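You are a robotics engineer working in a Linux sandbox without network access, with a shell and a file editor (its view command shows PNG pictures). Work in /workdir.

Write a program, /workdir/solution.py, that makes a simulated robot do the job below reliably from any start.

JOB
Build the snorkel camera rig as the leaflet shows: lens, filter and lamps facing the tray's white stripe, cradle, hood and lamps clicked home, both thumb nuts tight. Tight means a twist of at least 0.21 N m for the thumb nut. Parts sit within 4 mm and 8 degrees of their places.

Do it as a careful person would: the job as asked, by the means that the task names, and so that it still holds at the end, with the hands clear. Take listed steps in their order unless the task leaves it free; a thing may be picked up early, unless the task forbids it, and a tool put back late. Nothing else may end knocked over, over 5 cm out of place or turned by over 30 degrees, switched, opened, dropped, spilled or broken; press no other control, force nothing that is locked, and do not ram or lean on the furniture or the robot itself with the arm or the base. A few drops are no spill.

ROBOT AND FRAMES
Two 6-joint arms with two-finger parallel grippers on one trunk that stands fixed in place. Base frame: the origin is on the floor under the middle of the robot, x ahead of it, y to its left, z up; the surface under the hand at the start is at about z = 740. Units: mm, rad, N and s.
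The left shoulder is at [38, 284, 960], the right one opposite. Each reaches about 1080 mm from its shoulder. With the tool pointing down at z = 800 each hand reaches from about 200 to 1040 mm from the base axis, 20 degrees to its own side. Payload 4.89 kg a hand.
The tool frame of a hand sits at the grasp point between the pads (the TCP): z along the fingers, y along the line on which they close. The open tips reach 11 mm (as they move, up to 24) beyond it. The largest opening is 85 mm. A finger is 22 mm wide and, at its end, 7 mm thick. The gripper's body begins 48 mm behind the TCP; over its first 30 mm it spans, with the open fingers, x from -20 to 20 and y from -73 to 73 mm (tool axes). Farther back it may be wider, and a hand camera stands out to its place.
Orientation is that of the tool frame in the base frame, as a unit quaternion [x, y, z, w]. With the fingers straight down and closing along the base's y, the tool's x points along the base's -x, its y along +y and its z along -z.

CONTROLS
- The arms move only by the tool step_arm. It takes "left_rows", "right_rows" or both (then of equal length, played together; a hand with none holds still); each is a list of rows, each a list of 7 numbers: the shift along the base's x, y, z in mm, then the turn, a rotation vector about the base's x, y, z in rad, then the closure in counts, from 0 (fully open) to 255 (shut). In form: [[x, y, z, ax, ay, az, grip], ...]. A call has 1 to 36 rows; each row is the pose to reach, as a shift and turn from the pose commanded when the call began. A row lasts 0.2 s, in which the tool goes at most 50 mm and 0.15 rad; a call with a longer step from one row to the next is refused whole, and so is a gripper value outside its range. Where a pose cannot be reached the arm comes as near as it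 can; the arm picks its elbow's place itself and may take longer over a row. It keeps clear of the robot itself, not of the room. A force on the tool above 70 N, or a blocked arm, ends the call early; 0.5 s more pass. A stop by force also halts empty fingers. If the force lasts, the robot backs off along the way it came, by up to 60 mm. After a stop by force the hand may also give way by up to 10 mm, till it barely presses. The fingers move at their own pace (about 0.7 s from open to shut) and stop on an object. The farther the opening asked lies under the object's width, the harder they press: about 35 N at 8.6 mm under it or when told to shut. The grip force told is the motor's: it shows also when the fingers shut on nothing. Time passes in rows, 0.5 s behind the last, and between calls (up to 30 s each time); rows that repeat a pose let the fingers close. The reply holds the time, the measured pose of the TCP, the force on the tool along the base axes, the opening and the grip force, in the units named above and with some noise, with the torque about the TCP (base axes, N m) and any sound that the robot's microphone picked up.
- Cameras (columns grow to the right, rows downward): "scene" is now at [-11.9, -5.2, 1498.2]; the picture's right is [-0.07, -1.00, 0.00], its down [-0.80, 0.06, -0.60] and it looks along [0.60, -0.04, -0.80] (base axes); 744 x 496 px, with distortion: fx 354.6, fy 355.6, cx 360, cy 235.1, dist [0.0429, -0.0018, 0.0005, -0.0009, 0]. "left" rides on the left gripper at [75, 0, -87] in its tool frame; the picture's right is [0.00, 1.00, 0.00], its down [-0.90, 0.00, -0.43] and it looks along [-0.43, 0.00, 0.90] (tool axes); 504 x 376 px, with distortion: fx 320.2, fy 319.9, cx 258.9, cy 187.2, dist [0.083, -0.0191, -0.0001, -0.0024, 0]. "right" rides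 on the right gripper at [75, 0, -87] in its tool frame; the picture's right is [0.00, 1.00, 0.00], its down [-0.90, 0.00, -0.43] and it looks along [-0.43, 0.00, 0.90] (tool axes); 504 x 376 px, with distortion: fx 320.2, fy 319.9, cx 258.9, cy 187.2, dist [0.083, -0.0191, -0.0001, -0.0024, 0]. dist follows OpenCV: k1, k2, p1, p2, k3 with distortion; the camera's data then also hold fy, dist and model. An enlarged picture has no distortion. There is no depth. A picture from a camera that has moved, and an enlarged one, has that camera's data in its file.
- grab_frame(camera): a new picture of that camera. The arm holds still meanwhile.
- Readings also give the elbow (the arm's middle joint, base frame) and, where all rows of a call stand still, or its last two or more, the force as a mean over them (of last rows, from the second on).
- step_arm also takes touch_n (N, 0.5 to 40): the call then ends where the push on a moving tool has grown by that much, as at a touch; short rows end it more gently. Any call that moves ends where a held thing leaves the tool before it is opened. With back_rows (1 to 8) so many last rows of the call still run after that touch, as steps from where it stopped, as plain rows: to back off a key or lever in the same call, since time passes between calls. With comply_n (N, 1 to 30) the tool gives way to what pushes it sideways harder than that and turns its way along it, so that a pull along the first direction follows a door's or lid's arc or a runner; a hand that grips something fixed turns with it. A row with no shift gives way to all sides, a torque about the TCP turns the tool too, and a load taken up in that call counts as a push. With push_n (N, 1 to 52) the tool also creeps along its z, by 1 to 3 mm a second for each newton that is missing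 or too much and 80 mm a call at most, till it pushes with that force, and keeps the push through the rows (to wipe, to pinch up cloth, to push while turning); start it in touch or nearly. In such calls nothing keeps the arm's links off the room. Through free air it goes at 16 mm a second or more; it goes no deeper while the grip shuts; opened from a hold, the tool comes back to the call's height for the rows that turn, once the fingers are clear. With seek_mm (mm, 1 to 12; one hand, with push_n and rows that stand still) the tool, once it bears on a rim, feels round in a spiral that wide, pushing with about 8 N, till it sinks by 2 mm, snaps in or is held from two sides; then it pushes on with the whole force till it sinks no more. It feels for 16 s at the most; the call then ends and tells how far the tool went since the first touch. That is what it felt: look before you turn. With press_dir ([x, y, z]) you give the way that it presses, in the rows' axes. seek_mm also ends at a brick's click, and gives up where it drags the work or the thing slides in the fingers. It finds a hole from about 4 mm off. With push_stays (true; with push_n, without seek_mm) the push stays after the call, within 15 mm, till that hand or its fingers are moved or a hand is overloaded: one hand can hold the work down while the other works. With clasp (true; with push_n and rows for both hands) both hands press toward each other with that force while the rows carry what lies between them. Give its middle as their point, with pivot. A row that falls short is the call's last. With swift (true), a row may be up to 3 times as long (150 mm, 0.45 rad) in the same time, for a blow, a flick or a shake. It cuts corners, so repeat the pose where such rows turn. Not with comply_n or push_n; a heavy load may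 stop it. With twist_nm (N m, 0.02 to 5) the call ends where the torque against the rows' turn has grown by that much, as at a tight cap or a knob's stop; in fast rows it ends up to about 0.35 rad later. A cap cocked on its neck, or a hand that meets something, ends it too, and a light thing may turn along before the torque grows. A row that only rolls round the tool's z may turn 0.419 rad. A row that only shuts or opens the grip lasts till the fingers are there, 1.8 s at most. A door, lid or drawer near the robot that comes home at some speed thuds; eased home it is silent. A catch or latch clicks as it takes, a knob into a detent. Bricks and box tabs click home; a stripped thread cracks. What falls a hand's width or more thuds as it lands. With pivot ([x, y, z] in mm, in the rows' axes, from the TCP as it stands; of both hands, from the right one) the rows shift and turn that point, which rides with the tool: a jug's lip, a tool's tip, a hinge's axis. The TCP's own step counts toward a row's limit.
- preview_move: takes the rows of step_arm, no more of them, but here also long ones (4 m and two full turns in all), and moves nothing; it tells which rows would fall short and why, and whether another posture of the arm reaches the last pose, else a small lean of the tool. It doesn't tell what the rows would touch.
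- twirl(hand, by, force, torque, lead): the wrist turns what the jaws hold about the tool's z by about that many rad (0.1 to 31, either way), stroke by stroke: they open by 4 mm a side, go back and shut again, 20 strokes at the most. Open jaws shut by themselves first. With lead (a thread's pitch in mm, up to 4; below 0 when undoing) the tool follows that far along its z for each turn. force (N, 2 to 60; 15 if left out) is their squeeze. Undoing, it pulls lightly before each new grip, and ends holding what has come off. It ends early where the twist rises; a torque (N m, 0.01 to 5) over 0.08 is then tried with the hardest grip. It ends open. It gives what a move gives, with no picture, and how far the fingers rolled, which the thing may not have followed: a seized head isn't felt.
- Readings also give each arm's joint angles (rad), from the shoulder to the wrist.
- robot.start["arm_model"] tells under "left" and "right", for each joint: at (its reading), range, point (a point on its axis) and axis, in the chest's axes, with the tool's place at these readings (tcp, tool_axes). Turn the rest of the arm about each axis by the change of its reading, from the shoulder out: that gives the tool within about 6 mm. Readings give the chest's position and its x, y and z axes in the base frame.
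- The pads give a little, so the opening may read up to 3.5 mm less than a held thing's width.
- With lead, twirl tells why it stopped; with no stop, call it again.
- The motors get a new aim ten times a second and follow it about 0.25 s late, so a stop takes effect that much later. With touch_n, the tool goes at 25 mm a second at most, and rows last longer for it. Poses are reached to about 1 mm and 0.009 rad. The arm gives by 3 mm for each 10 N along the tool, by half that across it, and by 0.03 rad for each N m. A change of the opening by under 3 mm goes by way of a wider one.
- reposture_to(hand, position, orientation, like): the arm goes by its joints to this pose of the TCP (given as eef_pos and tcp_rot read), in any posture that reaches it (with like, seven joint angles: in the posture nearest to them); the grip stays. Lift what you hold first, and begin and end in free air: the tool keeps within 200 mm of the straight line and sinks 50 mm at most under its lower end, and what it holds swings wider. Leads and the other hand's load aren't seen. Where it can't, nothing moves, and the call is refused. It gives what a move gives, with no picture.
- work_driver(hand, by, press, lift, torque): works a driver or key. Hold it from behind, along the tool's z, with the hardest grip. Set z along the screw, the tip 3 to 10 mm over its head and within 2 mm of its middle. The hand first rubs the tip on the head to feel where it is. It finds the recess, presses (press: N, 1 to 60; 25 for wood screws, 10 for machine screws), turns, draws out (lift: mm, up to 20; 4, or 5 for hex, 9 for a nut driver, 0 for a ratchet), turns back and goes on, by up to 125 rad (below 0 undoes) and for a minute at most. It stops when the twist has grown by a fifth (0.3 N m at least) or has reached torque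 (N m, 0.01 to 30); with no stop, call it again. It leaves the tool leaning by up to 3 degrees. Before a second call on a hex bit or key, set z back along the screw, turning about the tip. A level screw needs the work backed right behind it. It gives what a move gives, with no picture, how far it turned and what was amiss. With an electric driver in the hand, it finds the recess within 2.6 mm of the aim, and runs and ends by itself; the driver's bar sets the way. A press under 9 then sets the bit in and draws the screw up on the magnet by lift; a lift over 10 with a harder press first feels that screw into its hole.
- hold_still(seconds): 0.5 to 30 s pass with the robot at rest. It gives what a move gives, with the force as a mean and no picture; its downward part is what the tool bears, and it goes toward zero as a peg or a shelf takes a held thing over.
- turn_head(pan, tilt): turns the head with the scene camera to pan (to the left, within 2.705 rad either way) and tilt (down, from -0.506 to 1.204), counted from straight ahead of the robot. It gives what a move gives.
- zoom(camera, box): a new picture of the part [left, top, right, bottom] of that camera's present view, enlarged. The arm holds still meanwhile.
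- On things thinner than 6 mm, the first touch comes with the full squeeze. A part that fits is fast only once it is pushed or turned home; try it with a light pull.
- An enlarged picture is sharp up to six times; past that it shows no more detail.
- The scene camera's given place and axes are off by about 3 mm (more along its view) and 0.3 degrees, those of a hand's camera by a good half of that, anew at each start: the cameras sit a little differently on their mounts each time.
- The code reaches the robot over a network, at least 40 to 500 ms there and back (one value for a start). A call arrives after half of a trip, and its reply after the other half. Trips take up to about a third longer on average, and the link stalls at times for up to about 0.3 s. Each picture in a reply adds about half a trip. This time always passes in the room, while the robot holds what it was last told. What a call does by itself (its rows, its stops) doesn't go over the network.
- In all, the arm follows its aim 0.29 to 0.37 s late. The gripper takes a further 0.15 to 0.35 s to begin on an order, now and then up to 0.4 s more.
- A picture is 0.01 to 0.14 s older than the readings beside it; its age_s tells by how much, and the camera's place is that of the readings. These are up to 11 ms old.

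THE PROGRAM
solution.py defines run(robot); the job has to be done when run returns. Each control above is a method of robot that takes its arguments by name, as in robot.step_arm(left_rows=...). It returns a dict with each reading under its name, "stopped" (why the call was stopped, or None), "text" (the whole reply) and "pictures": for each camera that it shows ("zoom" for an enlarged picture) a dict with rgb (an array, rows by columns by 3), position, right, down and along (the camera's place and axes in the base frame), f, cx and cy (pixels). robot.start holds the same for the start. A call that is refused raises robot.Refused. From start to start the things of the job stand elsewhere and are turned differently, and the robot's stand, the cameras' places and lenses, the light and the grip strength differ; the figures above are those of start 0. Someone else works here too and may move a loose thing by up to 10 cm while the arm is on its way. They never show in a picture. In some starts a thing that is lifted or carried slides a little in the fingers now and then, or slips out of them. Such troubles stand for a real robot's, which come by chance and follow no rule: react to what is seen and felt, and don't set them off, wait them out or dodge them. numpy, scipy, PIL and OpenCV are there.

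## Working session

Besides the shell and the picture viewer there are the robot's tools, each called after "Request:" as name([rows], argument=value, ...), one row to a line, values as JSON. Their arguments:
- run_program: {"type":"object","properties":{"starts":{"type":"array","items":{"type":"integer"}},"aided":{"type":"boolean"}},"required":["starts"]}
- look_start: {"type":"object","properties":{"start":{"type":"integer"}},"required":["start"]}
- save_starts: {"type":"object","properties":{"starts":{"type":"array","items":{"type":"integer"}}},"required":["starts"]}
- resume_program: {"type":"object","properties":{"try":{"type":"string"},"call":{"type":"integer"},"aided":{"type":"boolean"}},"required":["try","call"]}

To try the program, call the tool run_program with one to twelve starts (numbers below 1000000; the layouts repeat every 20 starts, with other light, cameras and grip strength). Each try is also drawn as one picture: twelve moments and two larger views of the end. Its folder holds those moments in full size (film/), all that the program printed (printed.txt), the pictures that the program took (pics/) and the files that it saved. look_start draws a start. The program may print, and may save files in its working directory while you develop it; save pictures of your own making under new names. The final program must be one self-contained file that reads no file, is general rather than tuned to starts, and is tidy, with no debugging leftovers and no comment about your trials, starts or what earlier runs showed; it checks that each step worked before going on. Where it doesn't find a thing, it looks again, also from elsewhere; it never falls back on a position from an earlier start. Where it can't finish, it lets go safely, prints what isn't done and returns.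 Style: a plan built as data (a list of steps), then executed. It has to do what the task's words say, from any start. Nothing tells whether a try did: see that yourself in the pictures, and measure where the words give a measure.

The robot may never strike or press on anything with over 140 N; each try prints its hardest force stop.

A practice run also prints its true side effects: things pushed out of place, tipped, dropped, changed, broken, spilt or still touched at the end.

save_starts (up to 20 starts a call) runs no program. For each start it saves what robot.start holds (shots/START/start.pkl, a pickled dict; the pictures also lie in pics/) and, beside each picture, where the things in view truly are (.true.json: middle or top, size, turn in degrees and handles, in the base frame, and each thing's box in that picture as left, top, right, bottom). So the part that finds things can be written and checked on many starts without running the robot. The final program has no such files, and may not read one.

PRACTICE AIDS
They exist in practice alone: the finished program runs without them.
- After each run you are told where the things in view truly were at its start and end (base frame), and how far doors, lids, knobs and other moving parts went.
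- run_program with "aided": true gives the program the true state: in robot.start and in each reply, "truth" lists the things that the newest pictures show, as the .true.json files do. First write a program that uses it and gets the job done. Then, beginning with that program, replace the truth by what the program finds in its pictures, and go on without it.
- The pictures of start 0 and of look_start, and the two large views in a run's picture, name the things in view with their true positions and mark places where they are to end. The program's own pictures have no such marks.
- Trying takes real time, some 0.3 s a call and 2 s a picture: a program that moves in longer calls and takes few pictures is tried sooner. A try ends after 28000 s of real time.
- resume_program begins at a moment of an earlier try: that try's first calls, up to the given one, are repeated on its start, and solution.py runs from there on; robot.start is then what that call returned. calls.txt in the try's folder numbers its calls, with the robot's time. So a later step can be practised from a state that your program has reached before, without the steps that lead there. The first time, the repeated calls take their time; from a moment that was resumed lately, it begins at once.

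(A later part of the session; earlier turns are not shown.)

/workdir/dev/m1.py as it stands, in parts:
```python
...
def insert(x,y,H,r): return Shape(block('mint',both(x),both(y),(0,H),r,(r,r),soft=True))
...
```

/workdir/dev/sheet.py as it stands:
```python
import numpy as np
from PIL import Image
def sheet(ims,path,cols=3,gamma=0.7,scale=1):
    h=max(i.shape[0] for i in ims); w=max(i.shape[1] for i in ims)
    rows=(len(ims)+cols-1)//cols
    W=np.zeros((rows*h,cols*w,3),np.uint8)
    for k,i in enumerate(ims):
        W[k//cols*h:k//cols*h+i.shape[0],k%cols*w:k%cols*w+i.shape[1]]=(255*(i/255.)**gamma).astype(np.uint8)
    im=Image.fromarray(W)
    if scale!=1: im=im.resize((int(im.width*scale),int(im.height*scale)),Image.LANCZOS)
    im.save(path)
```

Request:
run_program(starts=[0], aided=true)

```text
start 0: the program ran to its end; ended at 235 s after 151 calls; force stops 0; side effects: none; picture: runs/007_start0/film.png
truly, at the start (base frame, mm): camera tray middle [569.0, 10.0, 822.0], turned -90.0 degrees; snorkel camera middle [882.0, 264.0, 761.0], turned -18.0 degrees; anti-fog insert middle [663.0, 387.0, 766.0], turned -107.0 degrees; dive filter middle [626.0, 398.0, 775.0], turned -107.0 degrees; bridge bar middle [691.0, -87.0, 745.0], turned -88.0 degrees; trim weight middle [416.0, -406.0, 746.0], turned -162.0 degrees; hand grip middle [772.0, -408.0, 776.0], turned 144.0 degrees; foam float middle [484.0, -263.0, 754.0], turned -165.0 degrees; trim weight middle [359.0, -12.0, 746.0], turned 68.0 degrees; hand grip middle [546.0, -232.0, 776.0], turned -2.0 degrees; foam float middle [696.0, -317.0, 754.0], turned 93.0 degrees; housing cradle middle [621.0, 223.0, 752.0], turned -148.0 degrees; housing hood middle [435.0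, 108.0, 771.0], turned -44.0 degrees; thumb nut middle [461.0, -189.0, 747.0], turned -73.0 degrees; dive lamp middle [751.0, -238.0, 761.0], turned 163.0 degrees; thumb nut middle [613.0, -257.0, 747.0], turned 23.0 degrees
truly, at the end (base frame, mm): camera tray middle [569.0, 10.0, 822.0], turned -90.0 degrees; snorkel camera middle [569.0, 16.0, 785.0], turned -90.0 degrees; anti-fog insert middle [569.0, -23.0, 784.0], turned -90.0 degrees; dive filter middle [543.0, 18.0, 799.0], turned -90.0 degrees; bridge bar middle [691.0, -87.0, 745.0], turned -88.0 degrees; trim weight middle [333.0, -396.0, 746.0], turned -166.0 degrees; foam float middle [484.0, -263.0, 754.0], turned -165.0 degrees; trim weight middle [359.0, -12.0, 746.0], turned 68.0 degrees; hand grip middle [546.0, -232.0, 776.0], turned -2.0 degrees; foam float middle [696.0, -317.0, 754.0], turned 93.0 degrees; housing cradle middle [569.0, 10.0, 766.0], turned -90.0 degrees; housing hood middle [565.0, 10.0, 795.0], turned -90.0 degrees; thumb nut middle [461.0, -189.0, 747.0], turned -73.0 degrees; dive lamp middle [751.0, -238.0, 761.0], turned 163.0 degrees; thumb nut middle [613.0, -257.0, 747.0], turned 23.0 degrees; dive lamp middle [753.0, 236.0, 761.0], turned 70.0 degrees
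```

```bash
cd /workdir; cut -c1-250 runs/007_start0/log.txt; cat > dev/pics.py <<'EOF'
import sys,glob; sys.path.insert(0,'/workdir/dev')
from sheet import *
d=sorted(glob.glob(f'/workdir/runs/{int(sys.argv[1]):03d}_*'))[-1]
f=[x for x in sorted(glob.glob(d+'/pics/*.png')) if '/000_' not in x]
sel=eval('f['+(sys.argv[2] if len(sys.argv)>2 else ':')+']')
print([x.split('/')[-1][:-4] for x in sel])
ims=[np.array(Image.open(x).convert('RGB').resize((504,376))) for x in sel]
cols=int(sys.argv[3]) if len(sys.argv)>3 else 4
sheet(ims,'/workdir/pics/a.png',cols=cols,scale=min(1,1500/504/cols))
EOF
python3 dev/pics.py 7 : 5
```

```text
CRADLE
  servo 4 [-0.1  0.3  0.2] [-0.002 -0.001  0.003]
down [620.9 223.2 773.8] F [-0.2, 0.5, -0.3] T [-0.01, 0.01, 0.04] w 56.2 0.0 None  13.5
  servo 3 [-0.4  0.1 -0.2] [-0.     0.008 -0.005]
shut [620.7 222.9 774. ] F [0.6, 0.3, 0.6] T [0.01, 0.02, 0.01] w 40.0 35.7 None  18.4
lift [621.4 223.9 833.1] F [0.5, -0.5, -0.4] T [-0.02, 0.02, 0.01] w 40.0 35.1 None  20.4
  servo 1 [-0.3  0.3  0. ] [ 0.006 -0.003 -0.006]
insert [568.9   9.6 788.1] F [0.3, -0.6, -1.6] T [0.06, -0.02, 0.01] w 40.0 35.0 stopped in row 4 (left hand): the force on the tool changed by as much as was asked; the commanded pose now lies on the row's line, as far along as the tool got {'heard'
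   z [-0.   0.3 14.1]
press 10 [569.    9.6 788.1] F [-3.3, 2.3, 11.6] T [0.11, 0.06, 0.03] w 40.0 34.6 None  33.4
   z [ 0.1  0.3 14.1]
press 20 [569.    9.6 788.1] F [-5.9, 4.7, 20.1] T [0.1, 0.17, -0.05] w 40.0 35.0 None  36.2
   z [ 0.1  0.3 14.1]
press 30 [569.    9.6 788. ] F [-7.8, 5.4, 28.8] T [0.14, 0.28, -0.06] w 40.0 34.6 None  39.0
   z [ 0.1  0.3 14. ]
open [569.8   9.8 788. ] F [1.1, -0.5, -1.0] T [0.03, 0.0, -0.02] w 48.0 0.1 None  40.9
CAMERA
  servo 5 [-0.1  0.3  0.2] [-0.002  0.003 -0.005]
down [881.5 264.1 779. ] F [-0.2, -0.1, -0.7] T [-0.02, 0.01, -0.02] w 74.9 0.0 None  59.3
  servo 0 [-0.4  0.2 -0.1] [ 0.007 -0.003  0.003]
shut [882.2 264.3 779.5] F [0.6, 0.1, 0.5] T [0.01, -0.01, 0.0] w 58.7 34.6 None  61.0
lift [882.8 264.6 839.3] F [-0.2, 1.1, -1.2] T [0.0, -0.01, 0.05] w 58.7 34.6 None  63.0
  servo 1 [0.1 0.4 0.8] [-0.004 -0.002  0.002]
insert [569.9  16.4 803.1] F [-0.3, 0.1, -0.1] T [-0.06, -0.03, -0.02] w 58.7 35.0 stopped in row 6 (left hand): the force on the tool changed by as much as was asked; the commanded pose now lies on the row's line, as far along as the tool got {'stop
   z [ 0.3 -0.  23.6]
open [570.9  16.5 803.6] F [0.4, 0.1, 0.3] T [-0.01, -0.01, 0.03] w 67.3 0.0 None  77.0
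INSERT
  servo 2 [ 0.1 -0.2 -0.2] [0.002 0.001 0.001]
down [662.5 382.1 793.8] F [1.4, -0.4, 0.3] T [-0.01, -0.04, -0.03] w 37.4 0.0 None  90.4
  servo 2 [-0.2  0.3  0.2] [0.    0.003 0.001]
shut [661.7 384.2 794. ] F [-0.8, -0.6, 2.7] T [0.03, 0.0, 0.0] w 30.6 34.5 None  94.2
lift [660.5 384.4 854.7] F [-0.9, 0.0, 0.4] T [0.02, 0.01, 0.01] w 30.6 35.0 None  96.2
  servo 2 [ 0.4 -0.2 -0.2] [-0.001  0.001  0.006]
insert [569.3 -26.3 819.7] F [-1.2, -0.7, 1.3] T [-0.16, -0.03, -0.02] w 30.6 34.2 stopped in row 6 (left hand): the force on the tool changed by as much as was asked; the commanded pose now lies on the row's line, as far along as the tool got {'stop
   z [ 0.2 -1.2 31.7]
open [569.3 -26.3 820.1] F [0.1, -0.3, 0.8] T [-0.05, 0.01, 0.0] w 36.8 0.0 None  111.1
HOOD
  servo 5 [ 0.4 -0.3  0.5] [0.001 0.002 0.002]
down [434.6 116.5 789.5] F [0.2, 0.2, 0.4] T [-0.02, 0.0, -0.02] w 63.5 0.0 None  129.9
  servo 3 [ 0.3 -0.1  0.6] [ 0.002  0.004 -0.006]
shut [434.1 114.9 790.2] F [-0.1, 0.5, 0.0] T [-0.03, 0.0, 0.0] w 48.0 35.0 None  134.9
lift [434.7 114.8 848.9] F [0.6, -0.2, -0.8] T [-0.05, -0.01, 0.03] w 48.0 34.8 None  137.0
  servo 3 [-0.2 -0.2 -0.4] [ 0.007  0.007 -0.   ]
insert [569.5  14.7 828.4] F [-0.7, -0.1, 1.4] T [0.04, 0.05, 0.0] w 48.0 34.8 stopped in row 11 (left hand): the force on the tool changed by as much as was asked; the commanded pose now lies on the row's line, as far along as the tool got {'stopped
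   z [-0.  -1.2 38.2]
press 10 [569.   15.7 814.3] F [-2.3, 1.7, 9.5] T [0.07, 0.14, 0.01] w 48.0 35.1 None {'heard': 'snap'} 152.3
   z [-0.5 -0.2 24.1]
press 20 [569.   15.8 814.3] F [-4.8, 3.7, 19.8] T [0.09, 0.25, -0.03] w 48.0 34.7 None  155.1
   z [-0.5 -0.1 24.1]
press 30 [569.1  15.8 814.2] F [-8.0, 4.1, 30.2] T [0.16, 0.32, -0.01] w 48.0 34.6 None  157.9
   z [-0.4 -0.1 24. ]
open [569.   15.8 814.2] F [0.4, 0.0, -0.3] T [0.02, 0.02, 0.02] w 53.4 0.1 None  160.2
FILTER
  servo 1 [ 0.   0.1 -0. ] [-0.005  0.004  0.003]
down [627.  397.8 817.8] F [0.3, 0.7, 0.1] T [-0.01, 0.01, 0.0] w 10.3 0.0 None  174.8
  servo 1 [ 0.3  0.  -0. ] [-0.005  0.004 -0.007]
shut [626.3 397.7 817.1] F [-1.0, 0.5, 0.4] T [-0.01, 0.04, 0.0] w 3.2 29.7 None  177.6
lift [626.  396.9 875. ] F [-0.1, 0.6, -0.4] T [-0.02, -0.01, 0.05] w 3.2 30.2 None  179.6
  servo 4 [ 0.4 -0.2 -0.4] [-0.003 -0.008  0.   ]
insert [543.4  16.6 841. ] F [-0.1, -0.4, 0.9] T [-0.05, 0.03, -0.01] w 3.2 30.4 stopped in row 13 (left hand): the force on the tool changed by as much as was asked; the commanded pose now lies on the row's line, as far along as the tool got {'stopp
   z [ 0.6 -0.1 29.9]
open [542.3  17.9 840.8] F [-1.2, -0.1, -1.3] T [0.02, 0.03, 0.0] w 6.4 0.1 None  195.9
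WEIGHT
  servo 3 [ 0.4 -0.1 -0.1] [-0.003 -0.004  0.   ]
down [ 411.6 -410.6  765.6] F [0.3, 0.2, 0.2] T [0.02, 0.02, -0.03] w 57.1 0.0 None  214.6
  servo 1 [ 0.2  0.1 -0.1] [-0.003  0.005  0.002]
shut [ 412.4 -413.   765.7] F [0.3, 0.5, -0.4] T [-0.03, 0.01, 0.03] w 0.0 26.0 None  217.4
lift [ 412.3 -413.   824.6] F [0.3, 0.3, -0.3] T [-0.01, 0.01, 0.01] w 0.0 26.4 None  219.5
  servo 1 [ 0.2 -0.   0.1] [0.007 0.003 0.006]
insert [ 563.8 -113.7  929.4] F [0.1, -1.2, 1.2] T [0.02, 0.02, -0.02] w 0.0 26.1 stopped in row 4 (right hand): the force on the tool changed by as much as was asked; the commanded pose now lies on the row's line, as far along as the tool got {'stop
   z [ -0.3   0.2 163.7]
insert [ 563.5 -113.8  929.4] F [0.1, 0.1, -0.1] T [-0.02, 0.0, 0.01] w 0.0 26.2 stopped in row 2 (right hand): the force on the tool changed by as much as was asked; the commanded pose now lies on the row's line, as far along as the tool got {'stopp
   z [-6.000e-01  1.000e-01  1.637e+02]
open [ 563.4 -113.8  929.5] F [0.6, 0.2, 0.4] T [0.02, 0.01, 0.02] w 49.2 0.1 None  231.1
['018_zoom', '025_zoom', '034_zoom', '050_zoom', '058_zoom', '063_zoom', '078_zoom', '085_zoom', '090_zoom', '111_zoom', '119_zoom', '127_zoom', '139_zoom', '148_zoom', '153_zoom', '156_zoom', '169_zoom', '174_zoom', '180_zoom', '182_zoom']
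```

View /workdir/pics/a.png

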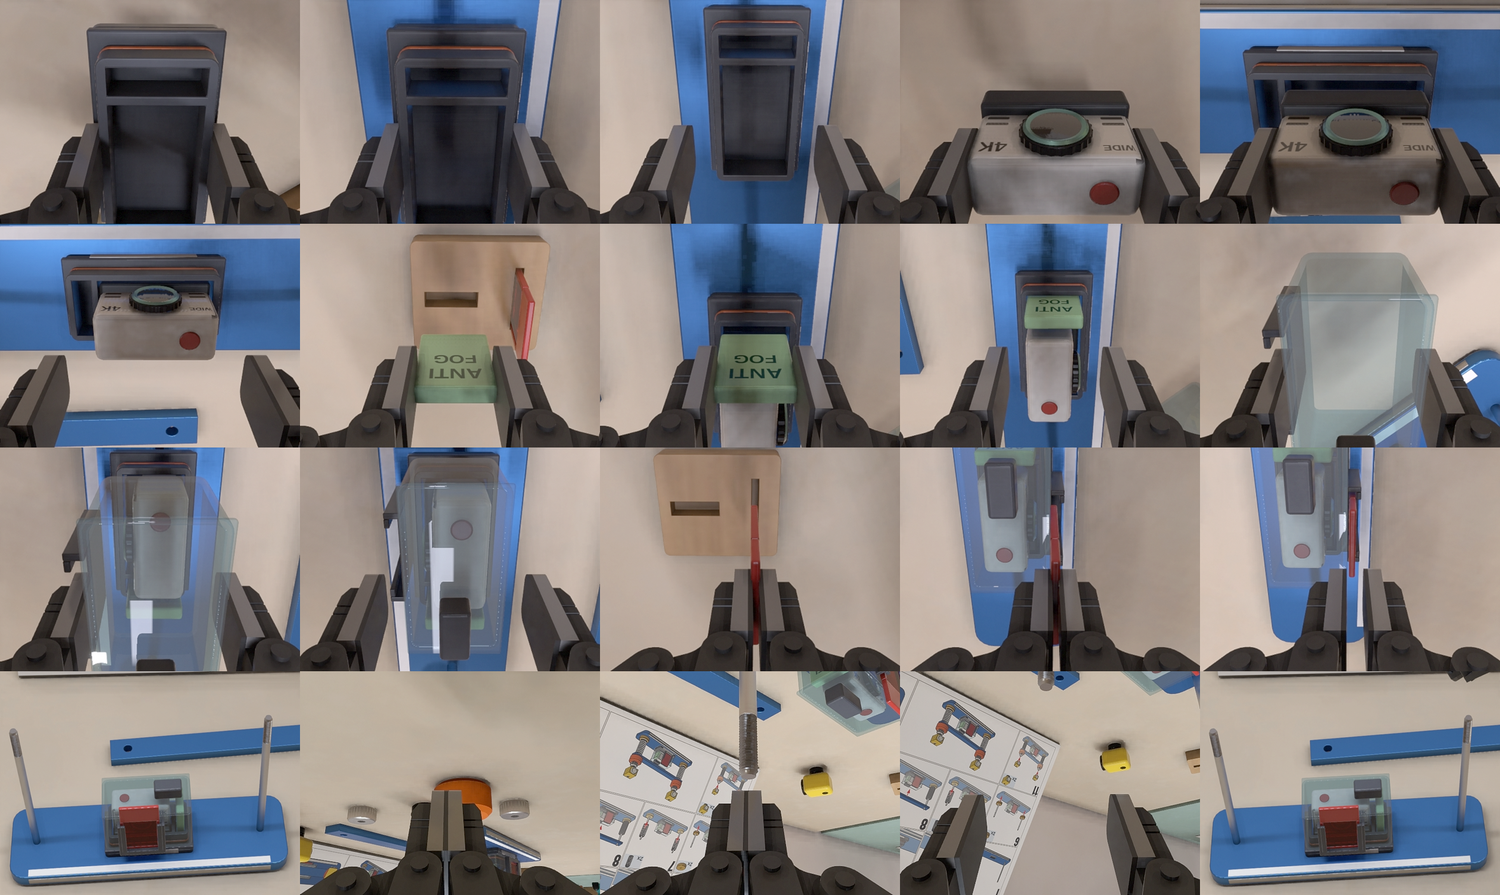

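```bash
cd /workdir && ls -la . src dev runs && cat src/10_geometry.py
```

```text
.:
total 44
drwxr-xr-x  8 agent agent 4096 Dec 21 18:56 .
drwxr-xr-x 22 root  root  4096 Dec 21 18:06 ..
drwxr-xr-x  2 agent agent 4096 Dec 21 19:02 dev
drwxr-xr-x  2 agent agent 4096 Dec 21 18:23 pics
drwxr-xr-x  8 agent agent 4096 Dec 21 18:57 runs
drwxr-xr-x 22 agent agent 4096 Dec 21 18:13 shots
-rw-r--r--  1 agent agent 4332 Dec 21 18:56 solution.py
drwxr-xr-x  2 agent agent 4096 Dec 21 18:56 src
drwxr-xr-x  3 agent agent 4096 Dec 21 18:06 start0

dev:
total 60
drwxr-xr-x 2 agent agent 4096 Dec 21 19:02 .
drwxr-xr-x 8 agent agent 4096 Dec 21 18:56 ..
-rw-r--r-- 1 agent agent 1624 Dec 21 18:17 base0.py
-rw-r--r-- 1 agent agent 3253 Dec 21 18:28 m1.py
-rw-r--r-- 1 agent agent  712 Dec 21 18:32 m2.py
-rw-r--r-- 1 agent agent 1585 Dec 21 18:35 m3.py
-rw-r--r-- 1 agent agent 1106 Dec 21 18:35 m4.py
-rw-r--r-- 1 agent agent 2416 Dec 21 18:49 m5.py
-rw-r--r-- 1 agent agent 3029 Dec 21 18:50 m6.py
-rw-r--r-- 1 agent agent 3042 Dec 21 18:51 m7.py
-rw-r--r-- 1 agent agent 3771 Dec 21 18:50 measure.py
-rw-r--r-- 1 agent agent    0 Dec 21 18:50 measure_fix.py
-rw-r--r-- 1 agent agent 3136 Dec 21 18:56 mech.py
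-rw-r--r-- 1 agent agent  228 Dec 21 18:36 mountL0.pkl
-rw-r--r-- 1 agent agent  507 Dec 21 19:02 pics.py
-rw-r--r-- 1 agent agent  503 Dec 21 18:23 sheet.py

runs:
total 32
drwxr-xr-x 8 agent agent 4096 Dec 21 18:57 .
drwxr-xr-x 8 agent agent 4096 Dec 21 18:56 ..
drwxr-xr-x 4 agent agent 4096 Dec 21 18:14 002_start0
drwxr-xr-x 4 agent agent 4096 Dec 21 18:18 003_start0
drwxr-xr-x 4 agent agent 4096 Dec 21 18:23 004_start0
drwxr-xr-x 4 agent agent 4096 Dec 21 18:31 005_start0
drwxr-xr-x 4 agent agent 4096 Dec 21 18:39 006_start0
drwxr-xr-x 4 agent agent 4096 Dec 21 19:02 007_start0

src:
total 32
drwxr-xr-x 2 agent agent 4096 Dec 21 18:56 .
drwxr-xr-x 8 agent agent 4096 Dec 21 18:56 ..
-rw-r--r-- 1 agent agent 6378 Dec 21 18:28 10_geometry.py
-rw-r--r-- 1 agent agent 2768 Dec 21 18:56 20_parts.py
-rw-r--r-- 1 agent agent 1096 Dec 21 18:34 21_gripper.py
-rw-r--r-- 1 agent agent 6482 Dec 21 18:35 30_fit.py
import itertools
from dataclasses import dataclass, field

import cv2
import numpy as np
from scipy.spatial import ConvexHull
from scipy.spatial.transform import Rotation

# ----------------------------------------------------------------------------
# Poses (4 x 4 matrices; mm and rad)
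# ----------------------------------------------------------------------------

X, Y, Z = np.eye(3)


def pose(shift=(0, 0, 0), turn=(0, 0, 0)):
    T = np.eye(4)
    T[:3, :3] = cv2.Rodrigues(np.array(turn, float))[0]
    T[:3, 3] = shift
    return T


def frame(origin, x, y, z):
    T = np.eye(4)
    T[:3] = np.column_stack([x, y, z, origin])
    return T


def inverse(T):
    return frame(-T[:3, :3].T @ T[:3, 3], *T[:3, :3])


def apply(T, points):
    return np.asarray(points, float) @ T[:3, :3].T + T[:3, 3]


def shifted(T, by):
    return pose(by) @ T


def turn_between(A, B):
    """Rotation vector, in base axes, that takes pose A to pose B."""
    return Rotation.from_matrix(B[:3, :3] @ A[:3, :3].T).as_rotvec()


def heading(T):
    return np.arctan2(T[1, 0], T[0, 0])


def wrap(angle):
    return (angle + np.pi) % (2 * np.pi) - np.pi


def norm(v, axis=-1):
    return np.linalg.norm(v, axis=axis)


def unit(v):
    return v / (norm(v)[..., None] + 1e-12)


# ----------------------------------------------------------------------------
# Shapes: unions of convex solids, less their hollows
# ----------------------------------------------------------------------------

class Solid:
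    """A convex solid with a paint, and sample points along its edges."""

    def __init__(self, corners, paint, hollow=False, spacing=1.5):
        hull = ConvexHull(corners)
        self.corners, self.paint, self.hollow = corners, paint, hollow
        self.facets, self.normals = hull.simplices, hull.equations[:, :3]
        self.planes = np.unique(hull.equations.round(5) + 0.0, axis=0)
        i, k = np.nonzero(hull.neighbors > np.arange(len(hull.simplices))[:, None])
        sides = np.stack([self.normals[i], self.normals[hull.neighbors[i, k]]], 1)
        ends = np.stack([hull.simplices[i, (k + 1) % 3], hull.simplices[i, (k + 2) % 3]], 1)
        bent = (sides[:, 0] * sides[:, 1]).sum(1) < 0.9999
        sides, ends = sides[bent], ends[bent]
        along = corners[ends[:, 1]] - corners[ends[:, 0]]
        count = np.maximum(1, (norm(along) / spacing).round()).astype(int)
        edge = np.repeat(np.arange(len(ends)), count)
        self.ends = ends[edge]
        self.share = np.concatenate([(np.arange(n) + 0.5) / n for n in count])[:, None]
        self.points = corners[self.ends[:, 0]] + self.share * along[edge]
        self.tangents, self.lengths = unit(along)[edge], (norm(along) / count)[edge]
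        self.sides = -sides[edge] if hollow else sides[edge]
        self.crease = (self.sides[:, 0] * self.sides[:, 1]).sum(1) < 0.8

    def span(self, starts, eye, grow):
        """Where the lines from the starts (0) to the eye (1) enter and leave the solid."""
        height = starts @ self.planes[:, :3].T + self.planes[:, 3] - grow
        rise = (eye - starts) @ self.planes[:, :3].T + 1e-9
        at = -height / rise
        return np.where(rise < 0, at, 0).max(1).clip(0), np.where(rise > 0, at, 1).min(1).clip(None, 1)

    def distance(self, points):
        return (points @ self.planes[:, :3].T + self.planes[:, 3]).max(-1)


def block(paint, x, y, z, radius=0.0, bevel=(0, 0), soft=False, axis=2, **more):
    """A box over the ranges x, y, z, its edges along the axis rounded, its two ends bevelled or soft."""
    ranges = np.roll([x, y, z], 2 - axis, 0).astype(float)
    middle, half = ranges.mean(1), np.ptp(ranges, axis=1) / 2
    steps = 1 if radius == 0 else 4 if radius < 3.5 else 7 if radius < 12 else 10
    corners = []
    for sign, size in zip((-1, 1), bevel):
        for slope in np.linspace(0, np.pi / 2, 1 if size == 0 else 4 if soft else 2):
            inset, level = size * (1 - np.cos(slope)), sign * (half[2] - size * (1 - np.sin(slope)))
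            r = max(radius - inset, 0)
            for quarter, towards in enumerate([(1, 1), (-1, 1), (-1, -1), (1, -1)]):
                for a in (quarter + np.linspace(0, 1, steps)) * np.pi / 2:
                    rim = (half[:2] - inset - r) * towards + r * np.array([np.cos(a), np.sin(a)])
                    corners.append([*rim, level])
    return Solid(np.roll(middle + corners, axis - 2, 1), paint, **more)


def disc(paint, radius, span, at=(0, 0), axis=2, **more):
    """A cylinder along the axis; `at` is its place in the two other coordinates."""
    ranges = [(c - radius, c + radius) for c in at]
    ranges.insert(axis, span)
    return block(paint, *ranges, radius=radius, axis=axis, **more)


def both(half, middle=0.0):
    return middle - half, middle + half


class Shape:
    def __init__(self, *solids):
        self.solids = solids
        self.filled = [s for s in solids if not s.hollow]
        self.hollows = [s for s in solids if s.hollow]
        self.corners = np.vstack([s.corners for s in self.filled])
        self.low, self.high = self.corners.min(0), self.corners.max(0)
        self.middle = (self.low + self.high) / 2
        self.radius = norm(self.corners - self.middle).max()
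        for name in ("points", "tangents", "lengths", "sides", "crease"):
            setattr(self, name, np.concatenate([getattr(s, name) for s in solids]))

    def hides(self, points, eye, slack=0.15):
        """Which points the shape hides from the eye (all in the shape's frame)."""
        hidden = np.zeros(len(points), bool)
        gaps = [s.span(points, eye, slack) for s in self.hollows]
        for solid in self.filled:
            enter, leave = solid.span(points, eye, -slack)
            through = enter < leave
            for gap_enter, gap_leave in gaps:
                through &= ~((gap_enter <= enter) & (leave <= gap_leave))
            hidden |= through
        return hidden

    def outline(self, eye):
        """Indices of the edge samples that show from the eye, as creases or as contours."""
        facing = np.einsum("nkd,nd->nk", self.sides, eye - self.points) > 0
        drawn = np.flatnonzero(np.where(self.crease, facing.any(1), facing[:, 0] != facing[:, 1]))
        return drawn[~self.hides(self.points[drawn], eye)]

    def distance(self, points):
        return np.min([s.distance(points) for s in self.filled], 0)
```

```bash
cd /workdir && cat src/20_parts.py src/21_gripper.py src/30_fit.py
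```

```text
# ----------------------------------------------------------------------------
# The things. Each has its origin under its middle, z up and its front at -y.
# ----------------------------------------------------------------------------

POST_X, POST_TOP, DECK = 118.0, 164.0, 14.0
RAIL_X = -6.45


def ring(paint, radius, height, bevel, bore):
    return Shape(disc(paint, radius, (0, height), bevel=(bevel, bevel)), disc(paint, bore, (0, height), hollow=True))


SHAPES = {
    "tray": Shape(
        block("blue", both(145), both(41.5), (2, DECK), 16),
        block("white", both(125), (-41, -33), (DECK - 1, DECK + 0.2)),
        block("dark", both(21.5), both(10.5), (DECK, 18.6)),
        *[disc("steel", 4, (DECK, POST_TOP), (x, 0), bevel=(0, 1)) for x in both(POST_X)]),
    "cradle": Shape(
        block("dark", both(45.8), both(24.1), (0, 10), 1),
        block("white", both(30), (-24.5, -23), (2, 8.5)),
        block("dark", both(40.8), both(19.8), (10, 24), 4.2),
        block("dark", (-37.15, 24.15), both(16.65), (10.2, 24), hollow=True),
        block("dark", (27.2, 37.4), both(16.65), (10.2, 24), hollow=True)),
    "camera": Shape(
        block("dark", both(29.4), both(15.3), (0, 13.9), 1.5, (1.5, 1.5), soft=True),
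        block("white", both(29.2), (-10.4, 15.4), (2, 41.8), 3.1, (0, 3.1), soft=True),
        block("dark", both(25), (15, 15.6), (3, 37)),
        disc("dark", 11.9, (-14.5, -10.4), (0, 28), axis=1),
        disc("red", 5, (41, 42.8), (-16.05, 2.55))),
    "insert": Shape(block("mint", both(4), both(15.6), (0, 40.2), 2, (2, 2), soft=True)),
    "hood": Shape(
        block("glass", both(44.5), both(23.6), (0, 47), 3.4),
        block("glass", both(44.7), both(23.8), (47, 48.7)),
        block("dark", both(23.2, RAIL_X), (-31, -23.8), (2, 42)),
        block("dark", both(20.65, RAIL_X), (-29, -23.7), (5, 42), hollow=True),
        block("dark", both(16.2, RAIL_X), (-31, -23.6), (5, 42), hollow=True),
        block("dark", (8.25, 35.7), both(6.8), (48.7, 61.8), 1, (0, 1), soft=True)),
    "filter": Shape(block("red", both(19.5), both(1.5), (0, 58))),
    "stand": Shape(block("wood", both(35.9), both(39.9), (0, 17.9), 4)),
    "weight": ring("brass", 21, 12, 1, 4.7),
    "grip": ring("dark", 14.5, 72, 2.1, 4.6),
    "bar": Shape(
        block("blue", both(138), both(14), (0, 10)),
        *[disc("blue", 5.1, (0, 10), (x, 0), hollow=True) for x in both(POST_X)]),
    "float": ring("orange", 26, 28, 3.8, 4.75),
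    "nut": ring("steel", 15, 14, 1, 4.5),
    "lamp": Shape(
        disc("dark", 10.5, (0, 13.5)),
        block("yellow", both(17.8), both(21), (13.5, 43), 5.5, (5.5, 5.5), soft=True),
        disc("dark", 13, (-24.8, -21), (0, 28.3), axis=1),
        disc("dark", 4.9, (42, 43.9), (0, 10))),
}

# The hand, in its tool frame.
LENS_MOUNT = frame((75, 0, -87.5), Y, unit(np.array([-0.9028, 0, -0.43])), unit(np.array([-0.43, 0, 0.9028])))
PALM = [block("hand", both(20), both(40), (-100, -48)),
        block("hand", (-56, -28), both(19), (-130, -79)),
        disc("hand", 41, (-205, -100))]
LENS_BOX = Solid(apply(LENS_MOUNT, list(itertools.product(both(19), both(18), (-32, -0.5)))), "hand")


def fingertip(opening):
    """How far the tips reach beyond the TCP at this opening."""
    return np.sqrt(57.15 ** 2 - (opening / 2 - 5.2) ** 2) - 32.6


def fingers(opening):
    inner, tip = opening / 2, fingertip(opening)
    link = [(inner + 2, tip - 38), (inner + 30, tip - 45), (72, 0.37 * (85 - opening) - 98), (8, -95)]
    solids = []
    for s in (-1, 1):
        solids += [block("hand", both(11), sorted((s * inner, s * (inner + 7.5))), (tip - 38, tip)),
                   block("hand", both(9), sorted((s * (inner + 7), s * (inner + 15))), (tip - 42, tip - 6)),
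                   Solid(np.array([(x, s * y, z) for x in both(19.5) for y, z in link]), "hand")]
    return solids


# ----------------------------------------------------------------------------
# Fitting shapes to the edges in pictures
# ----------------------------------------------------------------------------

def sample(image, uv):
    uv = uv.astype(np.float32)
    flat = uv.reshape(-1, 2)
    rows = np.resize(flat, (-(-len(flat) // 1024), 1024, 2))
    values = cv2.remap(image, rows, None, cv2.INTER_LINEAR)
    return values.reshape(rows.size // 2, -1)[:len(flat)].reshape(*uv.shape[:-1], -1)


class View:
    """An enlarged picture (these have no distortion) with its camera's pose."""

    def __init__(self, picture, mount=np.eye(4)):
        axes = np.column_stack([picture["right"], picture["down"], picture["along"]])
        self.told = frame(picture["position"], *Rotation.from_matrix(axes).as_matrix().T)
        self.camera = self.told @ mount
        self.rgb = np.asarray(picture["rgb"], np.float32)
        self.f, self.centre = picture["f"], np.array([picture["cx"], picture["cy"]]) - 0.5
        self.size = np.array(self.rgb.shape[1::-1])
        self.blockers = []
        self._slopes = {}

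    def pixels(self, local):
        return self.f * local[..., :2] / np.maximum(local[..., 2:], 1) + self.centre

    def project(self, points):
        return self.pixels(apply(inverse(self.camera), points))

    def inside(self, uv, margin=0):
        return ((uv >= margin) & (uv <= self.size - 1 - margin)).all(-1)

    def at_height(self, uv, z):
        flat = (np.asarray(uv, float) - self.centre) / self.f
        rays = np.concatenate([flat, np.ones_like(flat[..., :1])], -1) @ self.camera[:3, :3].T
        return self.camera[:3, 3] + rays * (z - self.camera[2, 3]) / np.minimum(rays[..., 2:], -1e-3)

    def blocked(self, points):
        """Which of these points (base frame) lie behind a known thing."""
        hidden = np.zeros(len(points), bool)
        eye = self.camera[:3, 3]
        rays = unit(points - eye)
        for shape, T in self.blockers:
            near = norm(np.cross(rays, apply(T, shape.middle) - eye)) < shape.radius
            if near.any():
                hidden[near] |= shape.hides(apply(inverse(T), points[near]), apply(inverse(T), eye), 0.0)
        return hidden

    def edge_strength(self, uv, normals, blur):
        """How sharply the colour changes across (and not along) a line at these pixels."""
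        if blur not in self._slopes:
            smooth = cv2.GaussianBlur(np.log(self.rgb + 25), (0, 0), blur)
            self._slopes[blur] = [cv2.Sobel(smooth, -1, *order) * blur / 8 for order in ((1, 0), (0, 1))]
        du, dv = (sample(slope, uv) for slope in self._slopes[blur])
        nu, nv = normals[..., :1], normals[..., 1:]
        return np.maximum(norm(du * nu + dv * nv) - norm(du * nv - dv * nu), 0)

    def edges(self, shape, T, margin=4):
        """The shape's edge samples that this picture should show."""
        index = shape.outline(apply(inverse(T), self.camera[:3, 3]))
        points = apply(T, shape.points[index])
        return index[self.inside(self.project(points), margin) & ~self.blocked(points)]

    def edge_lines(self, shape, seen_as, index):
        """Pixels, their normals and their lengths in mm, of edge samples of a shape posed in the camera's frame."""
        local = apply(seen_as, shape.points[index])
        uv = self.pixels(local)
        along = self.pixels(local + 0.1 * shape.tangents[index] @ seen_as[:3, :3].T) - uv
        scale = local[:, 2] / self.f
        return uv, unit(along[:, ::-1] * (1, -1)), shape.lengths[index] * norm(along) * scale / 0.1, scale


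class Match:
    """The picture's edges near those of a shape: for each sample, the peaks across its line."""

    def __init__(self, view, shape, seen_as, reach):
        self.view, self.shape = view, shape
        self.index = view.edges(shape, view.camera @ seen_as)
        self.uv, self.normals, self.weight, self.scale = view.edge_lines(shape, seen_as, self.index)
        self.peaks = self.strength = np.zeros((0, 1))
        if len(self.index):
            span = int(np.clip(reach / np.median(self.scale), 2, 40)) + 1
            steps = np.arange(-span, span + 1.0)
            s = view.edge_strength(self.uv[:, None] + steps[:, None] * self.normals[:, None], self.normals[:, None], 1.0)
            before, at, after = s[:, :-2], s[:, 1:-1], s[:, 2:]
            is_peak = (at > before) & (at >= after)
            between = (before - after) / np.minimum(2 * (before - 2 * at + after), -1e-6)
            self.peaks = (steps[1:-1] + between * is_peak) * self.scale[:, None]
            self.strength = is_peak * at ** 2 / (at ** 2 + 0.04 ** 2)

    def offsets(self, seen_as):
        uv = self.view.pixels(apply(seen_as, self.shape.points[self.index]))
        return ((uv - self.uv) * self.normals).sum(1) * self.scale

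    def pull(self, offsets, spread):
        """For each sample: how far off its edge lies (mm), and how sure that is (0 to 1)."""
        gaps = self.peaks - offsets[:, None]
        odds = self.strength * np.exp(-0.5 * (gaps / np.maximum(spread, 0.6 * self.scale[:, None])) ** 2)
        total = odds.sum(1)
        return (odds * gaps).sum(1) / (total + 1e-9), total / (total + 0.15)


def fit(sightings, sigma, spreads=(1.6, 0.9, 0.5, 0.3), start=None):
    """Finds the parameters x (prior: zero, with these sigmas) that best lay shapes on the pictures' edges.

    sightings(x) lists (view, shape, pose in the camera's frame). Returns x and the share of the edges found.
    """
    sigma = np.asarray(sigma, float)
    x = np.zeros(len(sigma)) if start is None else np.array(start, float)
    found = 0.0
    for spread in spreads:
        matches = [Match(*seen, 2.5 * spread + 0.5) for seen in sightings(x)]
        weight = np.concatenate([m.weight for m in matches])
        if weight.sum() < 10:
            return x, 0.0

        def offsets(x):
            return [m.offsets(seen[2]) for m, seen in zip(matches, sightings(x))]

        here = np.concatenate(offsets(x))
        slopes = np.array([(np.concatenate(offsets(x + 1e-4 * d)) - here) / 1e-4 for d in np.eye(len(x))]).T
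        for _ in range(5):
            gap, sure = np.concatenate([m.pull(o, spread) for m, o in zip(matches, offsets(x))], 1)
            weighted = slopes.T * weight * sure / (0.5 + spread) ** 2
            x = x + np.linalg.solve(weighted @ slopes + np.diag(sigma ** -2), weighted @ gap - x / sigma ** 2)
        found = weight @ sure / weight.sum()
    return x, found
```

```bash
cd /workdir && cat solution.py; cat dev/pics.py dev/sheet.py
```

```text
import numpy as np, sys, time
from scipy.spatial.transform import Rotation as Rot
def Rz(a): return Rot.from_rotvec([0,0,a]).as_matrix()
def Ry(a): return Rot.from_rotvec([0,a,0]).as_matrix()
DOWN=np.diag([-1.,1,-1])
def toolR(yaw,tilt=0): return Rz(np.radians(yaw))@DOWN@Ry(np.radians(tilt))
def tip(w): return np.sqrt(57.15**2-(w/2-5.2)**2)-32.6
def G(w): return int(np.clip(round(255*(1-w/85)),0,255))
class H:
    last=None
    def __init__(s,robot,side,g=0): s.r=robot; s.side=side; H.last=robot.start; s.g=g
    @property
    def p(s): return np.array(H.last[s.side+'_eef_pos'])
    @property
    def R(s): return Rot.from_quat(H.last[s.side+'_tcp_rot']).as_matrix()
    def log(s,tag):
        l=H.last; ex={k:v for k,v in l.items() if not(k.startswith(('left_','right_','chest','head')) or 'joints allow' in k or k in('text','clock','pictures','truth','stopped'))}
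        print(tag,s.p,'F',l[s.side+'_ft_force'],'T',l[s.side+'_ft_torque'],'w',l[s.side+'_gripper_width'],l[s.side+'_grip_force'],l['stopped'],ex or '',l['clock'],flush=True)
    def go(s,p,R=None,g=None,step=45,hold=0,tag=None,**kw):
        p=np.array(p,float); R=s.R if R is None else R; g=s.g if g is None else g
        d=p-s.p; rv=Rot.from_matrix(R@s.R.T).as_rotvec()
        n=int(max(1,np.ceil(np.linalg.norm(d)/step),np.ceil(np.linalg.norm(rv)/0.14)))
        rows=[[*map(float,d*(i+1)/n),*map(float,rv*(i+1)/n),g] for i in range(n)]; rows+=[rows[-1]]*hold
        H.last=s.r.step_arm(**{s.side+'_rows':rows},**kw); s.g=g
        if tag or H.last['stopped']: s.log(tag)
    def servo(s,p,R,tag='servo'):
        for i in range(6):
            e=s.p-p
            if np.linalg.norm(e[:2])<.45 and abs(e[2])<1: break
            s.go(p,R)
        print(' ',tag,i,(s.p-p).round(1),Rot.from_matrix(s.R@R.T).as_rotvec().round(3))
    def pic(s): s.r.zoom(camera=s.side,box=[110,100,410,324])
    def pick(s,xy,floor,w,yaw,tilt=0,off=0,clear=8,Z=990):
        R=toolR(yaw,tilt); t=np.radians(abs(tilt)); sh=11*np.cos(t)*(1-abs(tilt)/45); h=Rz(np.radians(yaw))@[-1,0,0]
        p=np.array([*xy,740+floor])+h*(sh+off)-R@[11,0,tip(w)]
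        s.go([*s.p[:2],Z]); s.go([*p[:2],Z],R,g=G(w+2*clear)); s.go(p+[0,0,35],R); s.servo(p+[0,0,35],R); s.go(p,R,step=8,touch_n=8,tag='down'); s.servo(p,R)
        s.go(s.p,R,g=255,tag='shut'); s.rel=s.R.T@(np.array([*xy,740])-s.p); s.w=w
        s.go(s.p+[0,0,60],R,step=20,hold=3,tag='lift'); s.pic(); s.go([*s.p[:2],Z],R)
    def over(s,xy,entry,yaw,tilt=0,Z=990):
        R=toolR(yaw,tilt); s.base=np.array([*xy,740])-R@s.rel; s.Rp=R
        s.go([*s.base[:2],Z],R); s.go(s.base+[0,0,entry+4],R,step=25); s.servo(s.base+[0,0,entry+4],R); s.pic()
    def down(s,z,n=6,step=4,**kw):
        s.go(s.base+[0,0,z],s.Rp,step=step,touch_n=n,tag='insert',**kw); print('   z',(s.p-s.base).round(1))
    def press(s,n):
        H.last=s.r.step_arm(**{s.side+'_rows':[[0,0,0,0,0,0,s.g]]*10},push_n=n); s.log('press %g'%n); print('   z',(s.p-s.base).round(1))
    def release(s,clear=4,Z=990):
        s.go(s.p,g=G(s.w+2*clear),tag='open'); s.go(s.p+[0,0,50],step=15); s.pic(); s.go([*s.p[:2],Z])
def tray(x,y): return (569.3+y,10-x)
def run(robot):
    sys.stdout=open('log.txt','w')
    L=H(robot,'left'); R=H(robot,'right')
    R.go([450,-600,1080])
    print('CRADLE'); L.pick((621.4,222.9),11.5,39.6,-148.4+180)
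    L.over(tray(0,0),18.6,90); L.down(10); L.press(10); L.press(20); L.press(30); L.release()
    print('CAMERA'); L.pick((881.9,263.9),20,59,-18+90,Z=950)
    L.go([700,260,990]);L.over(tray(-6.5,0),38,0); L.down(20); L.release()
    print('INSERT'); L.pick((662.65,386.8),6+24,31,-106.9+180,off=3,clear=3); L.rel+=L.R.T@[0,0,6]
    L.over(tray(32.4,0),38,90); L.down(20); L.release(3)
    print('HOOD'); L.pick(np.array([438.12,110.63])+Rz(np.radians(-44.34))[:2,0]*-6.45,28,47.5,-44.34)
    L.over(tray(-6.45,0),66,-90); L.down(20); L.press(10); L.press(20); L.press(30); L.release(3)
    print('FILTER'); L.pick((626,397.7),6+46.5,3,-107+180,clear=4); L.rel+=L.R.T@[0,0,6]
    L.over(tray(-6.45,-26.5),72,90); L.down(26); L.release(2)
    L.go([450,600,1080],toolR(0))
    robot.zoom(camera='scene',box=[280,170,400,250])
    print('WEIGHT'); R.pick((416,-406),1.5,41,60,-39)
    R.over(tray(118,0),164,45,-39); R.down(145); R.down(10,step=5); R.release()
    robot.zoom(camera='scene',box=[280,170,400,250])
import sys,glob; sys.path.insert(0,'/workdir/dev')
from sheet import *
d=sorted(glob.glob(f'/workdir/runs/{int(sys.argv[1]):03d}_*'))[-1]
f=[x for x in sorted(glob.glob(d+'/pics/*.png')) if '/000_' not in x]
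sel=eval('f['+(sys.argv[2] if len(sys.argv)>2 else ':')+']')
print([x.split('/')[-1][:-4] for x in sel])
ims=[np.array(Image.open(x).convert('RGB').resize((504,376))) for x in sel]
cols=int(sys.argv[3]) if len(sys.argv)>3 else 4
sheet(ims,'/workdir/pics/a.png',cols=cols,scale=min(1,1500/504/cols))
import numpy as np
from PIL import Image
def sheet(ims,path,cols=3,gamma=0.7,scale=1):
    h=max(i.shape[0] for i in ims); w=max(i.shape[1] for i in ims)
    rows=(len(ims)+cols-1)//cols
    W=np.zeros((rows*h,cols*w,3),np.uint8)
    for k,i in enumerate(ims):
        W[k//cols*h:k//cols*h+i.shape[0],k%cols*w:k%cols*w+i.shape[1]]=(255*(i/255.)**gamma).astype(np.uint8)
    im=Image.fromarray(W)
    if scale!=1: im=im.resize((int(im.width*scale),int(im.height*scale)),Image.LANCZOS)
    im.save(path)
```

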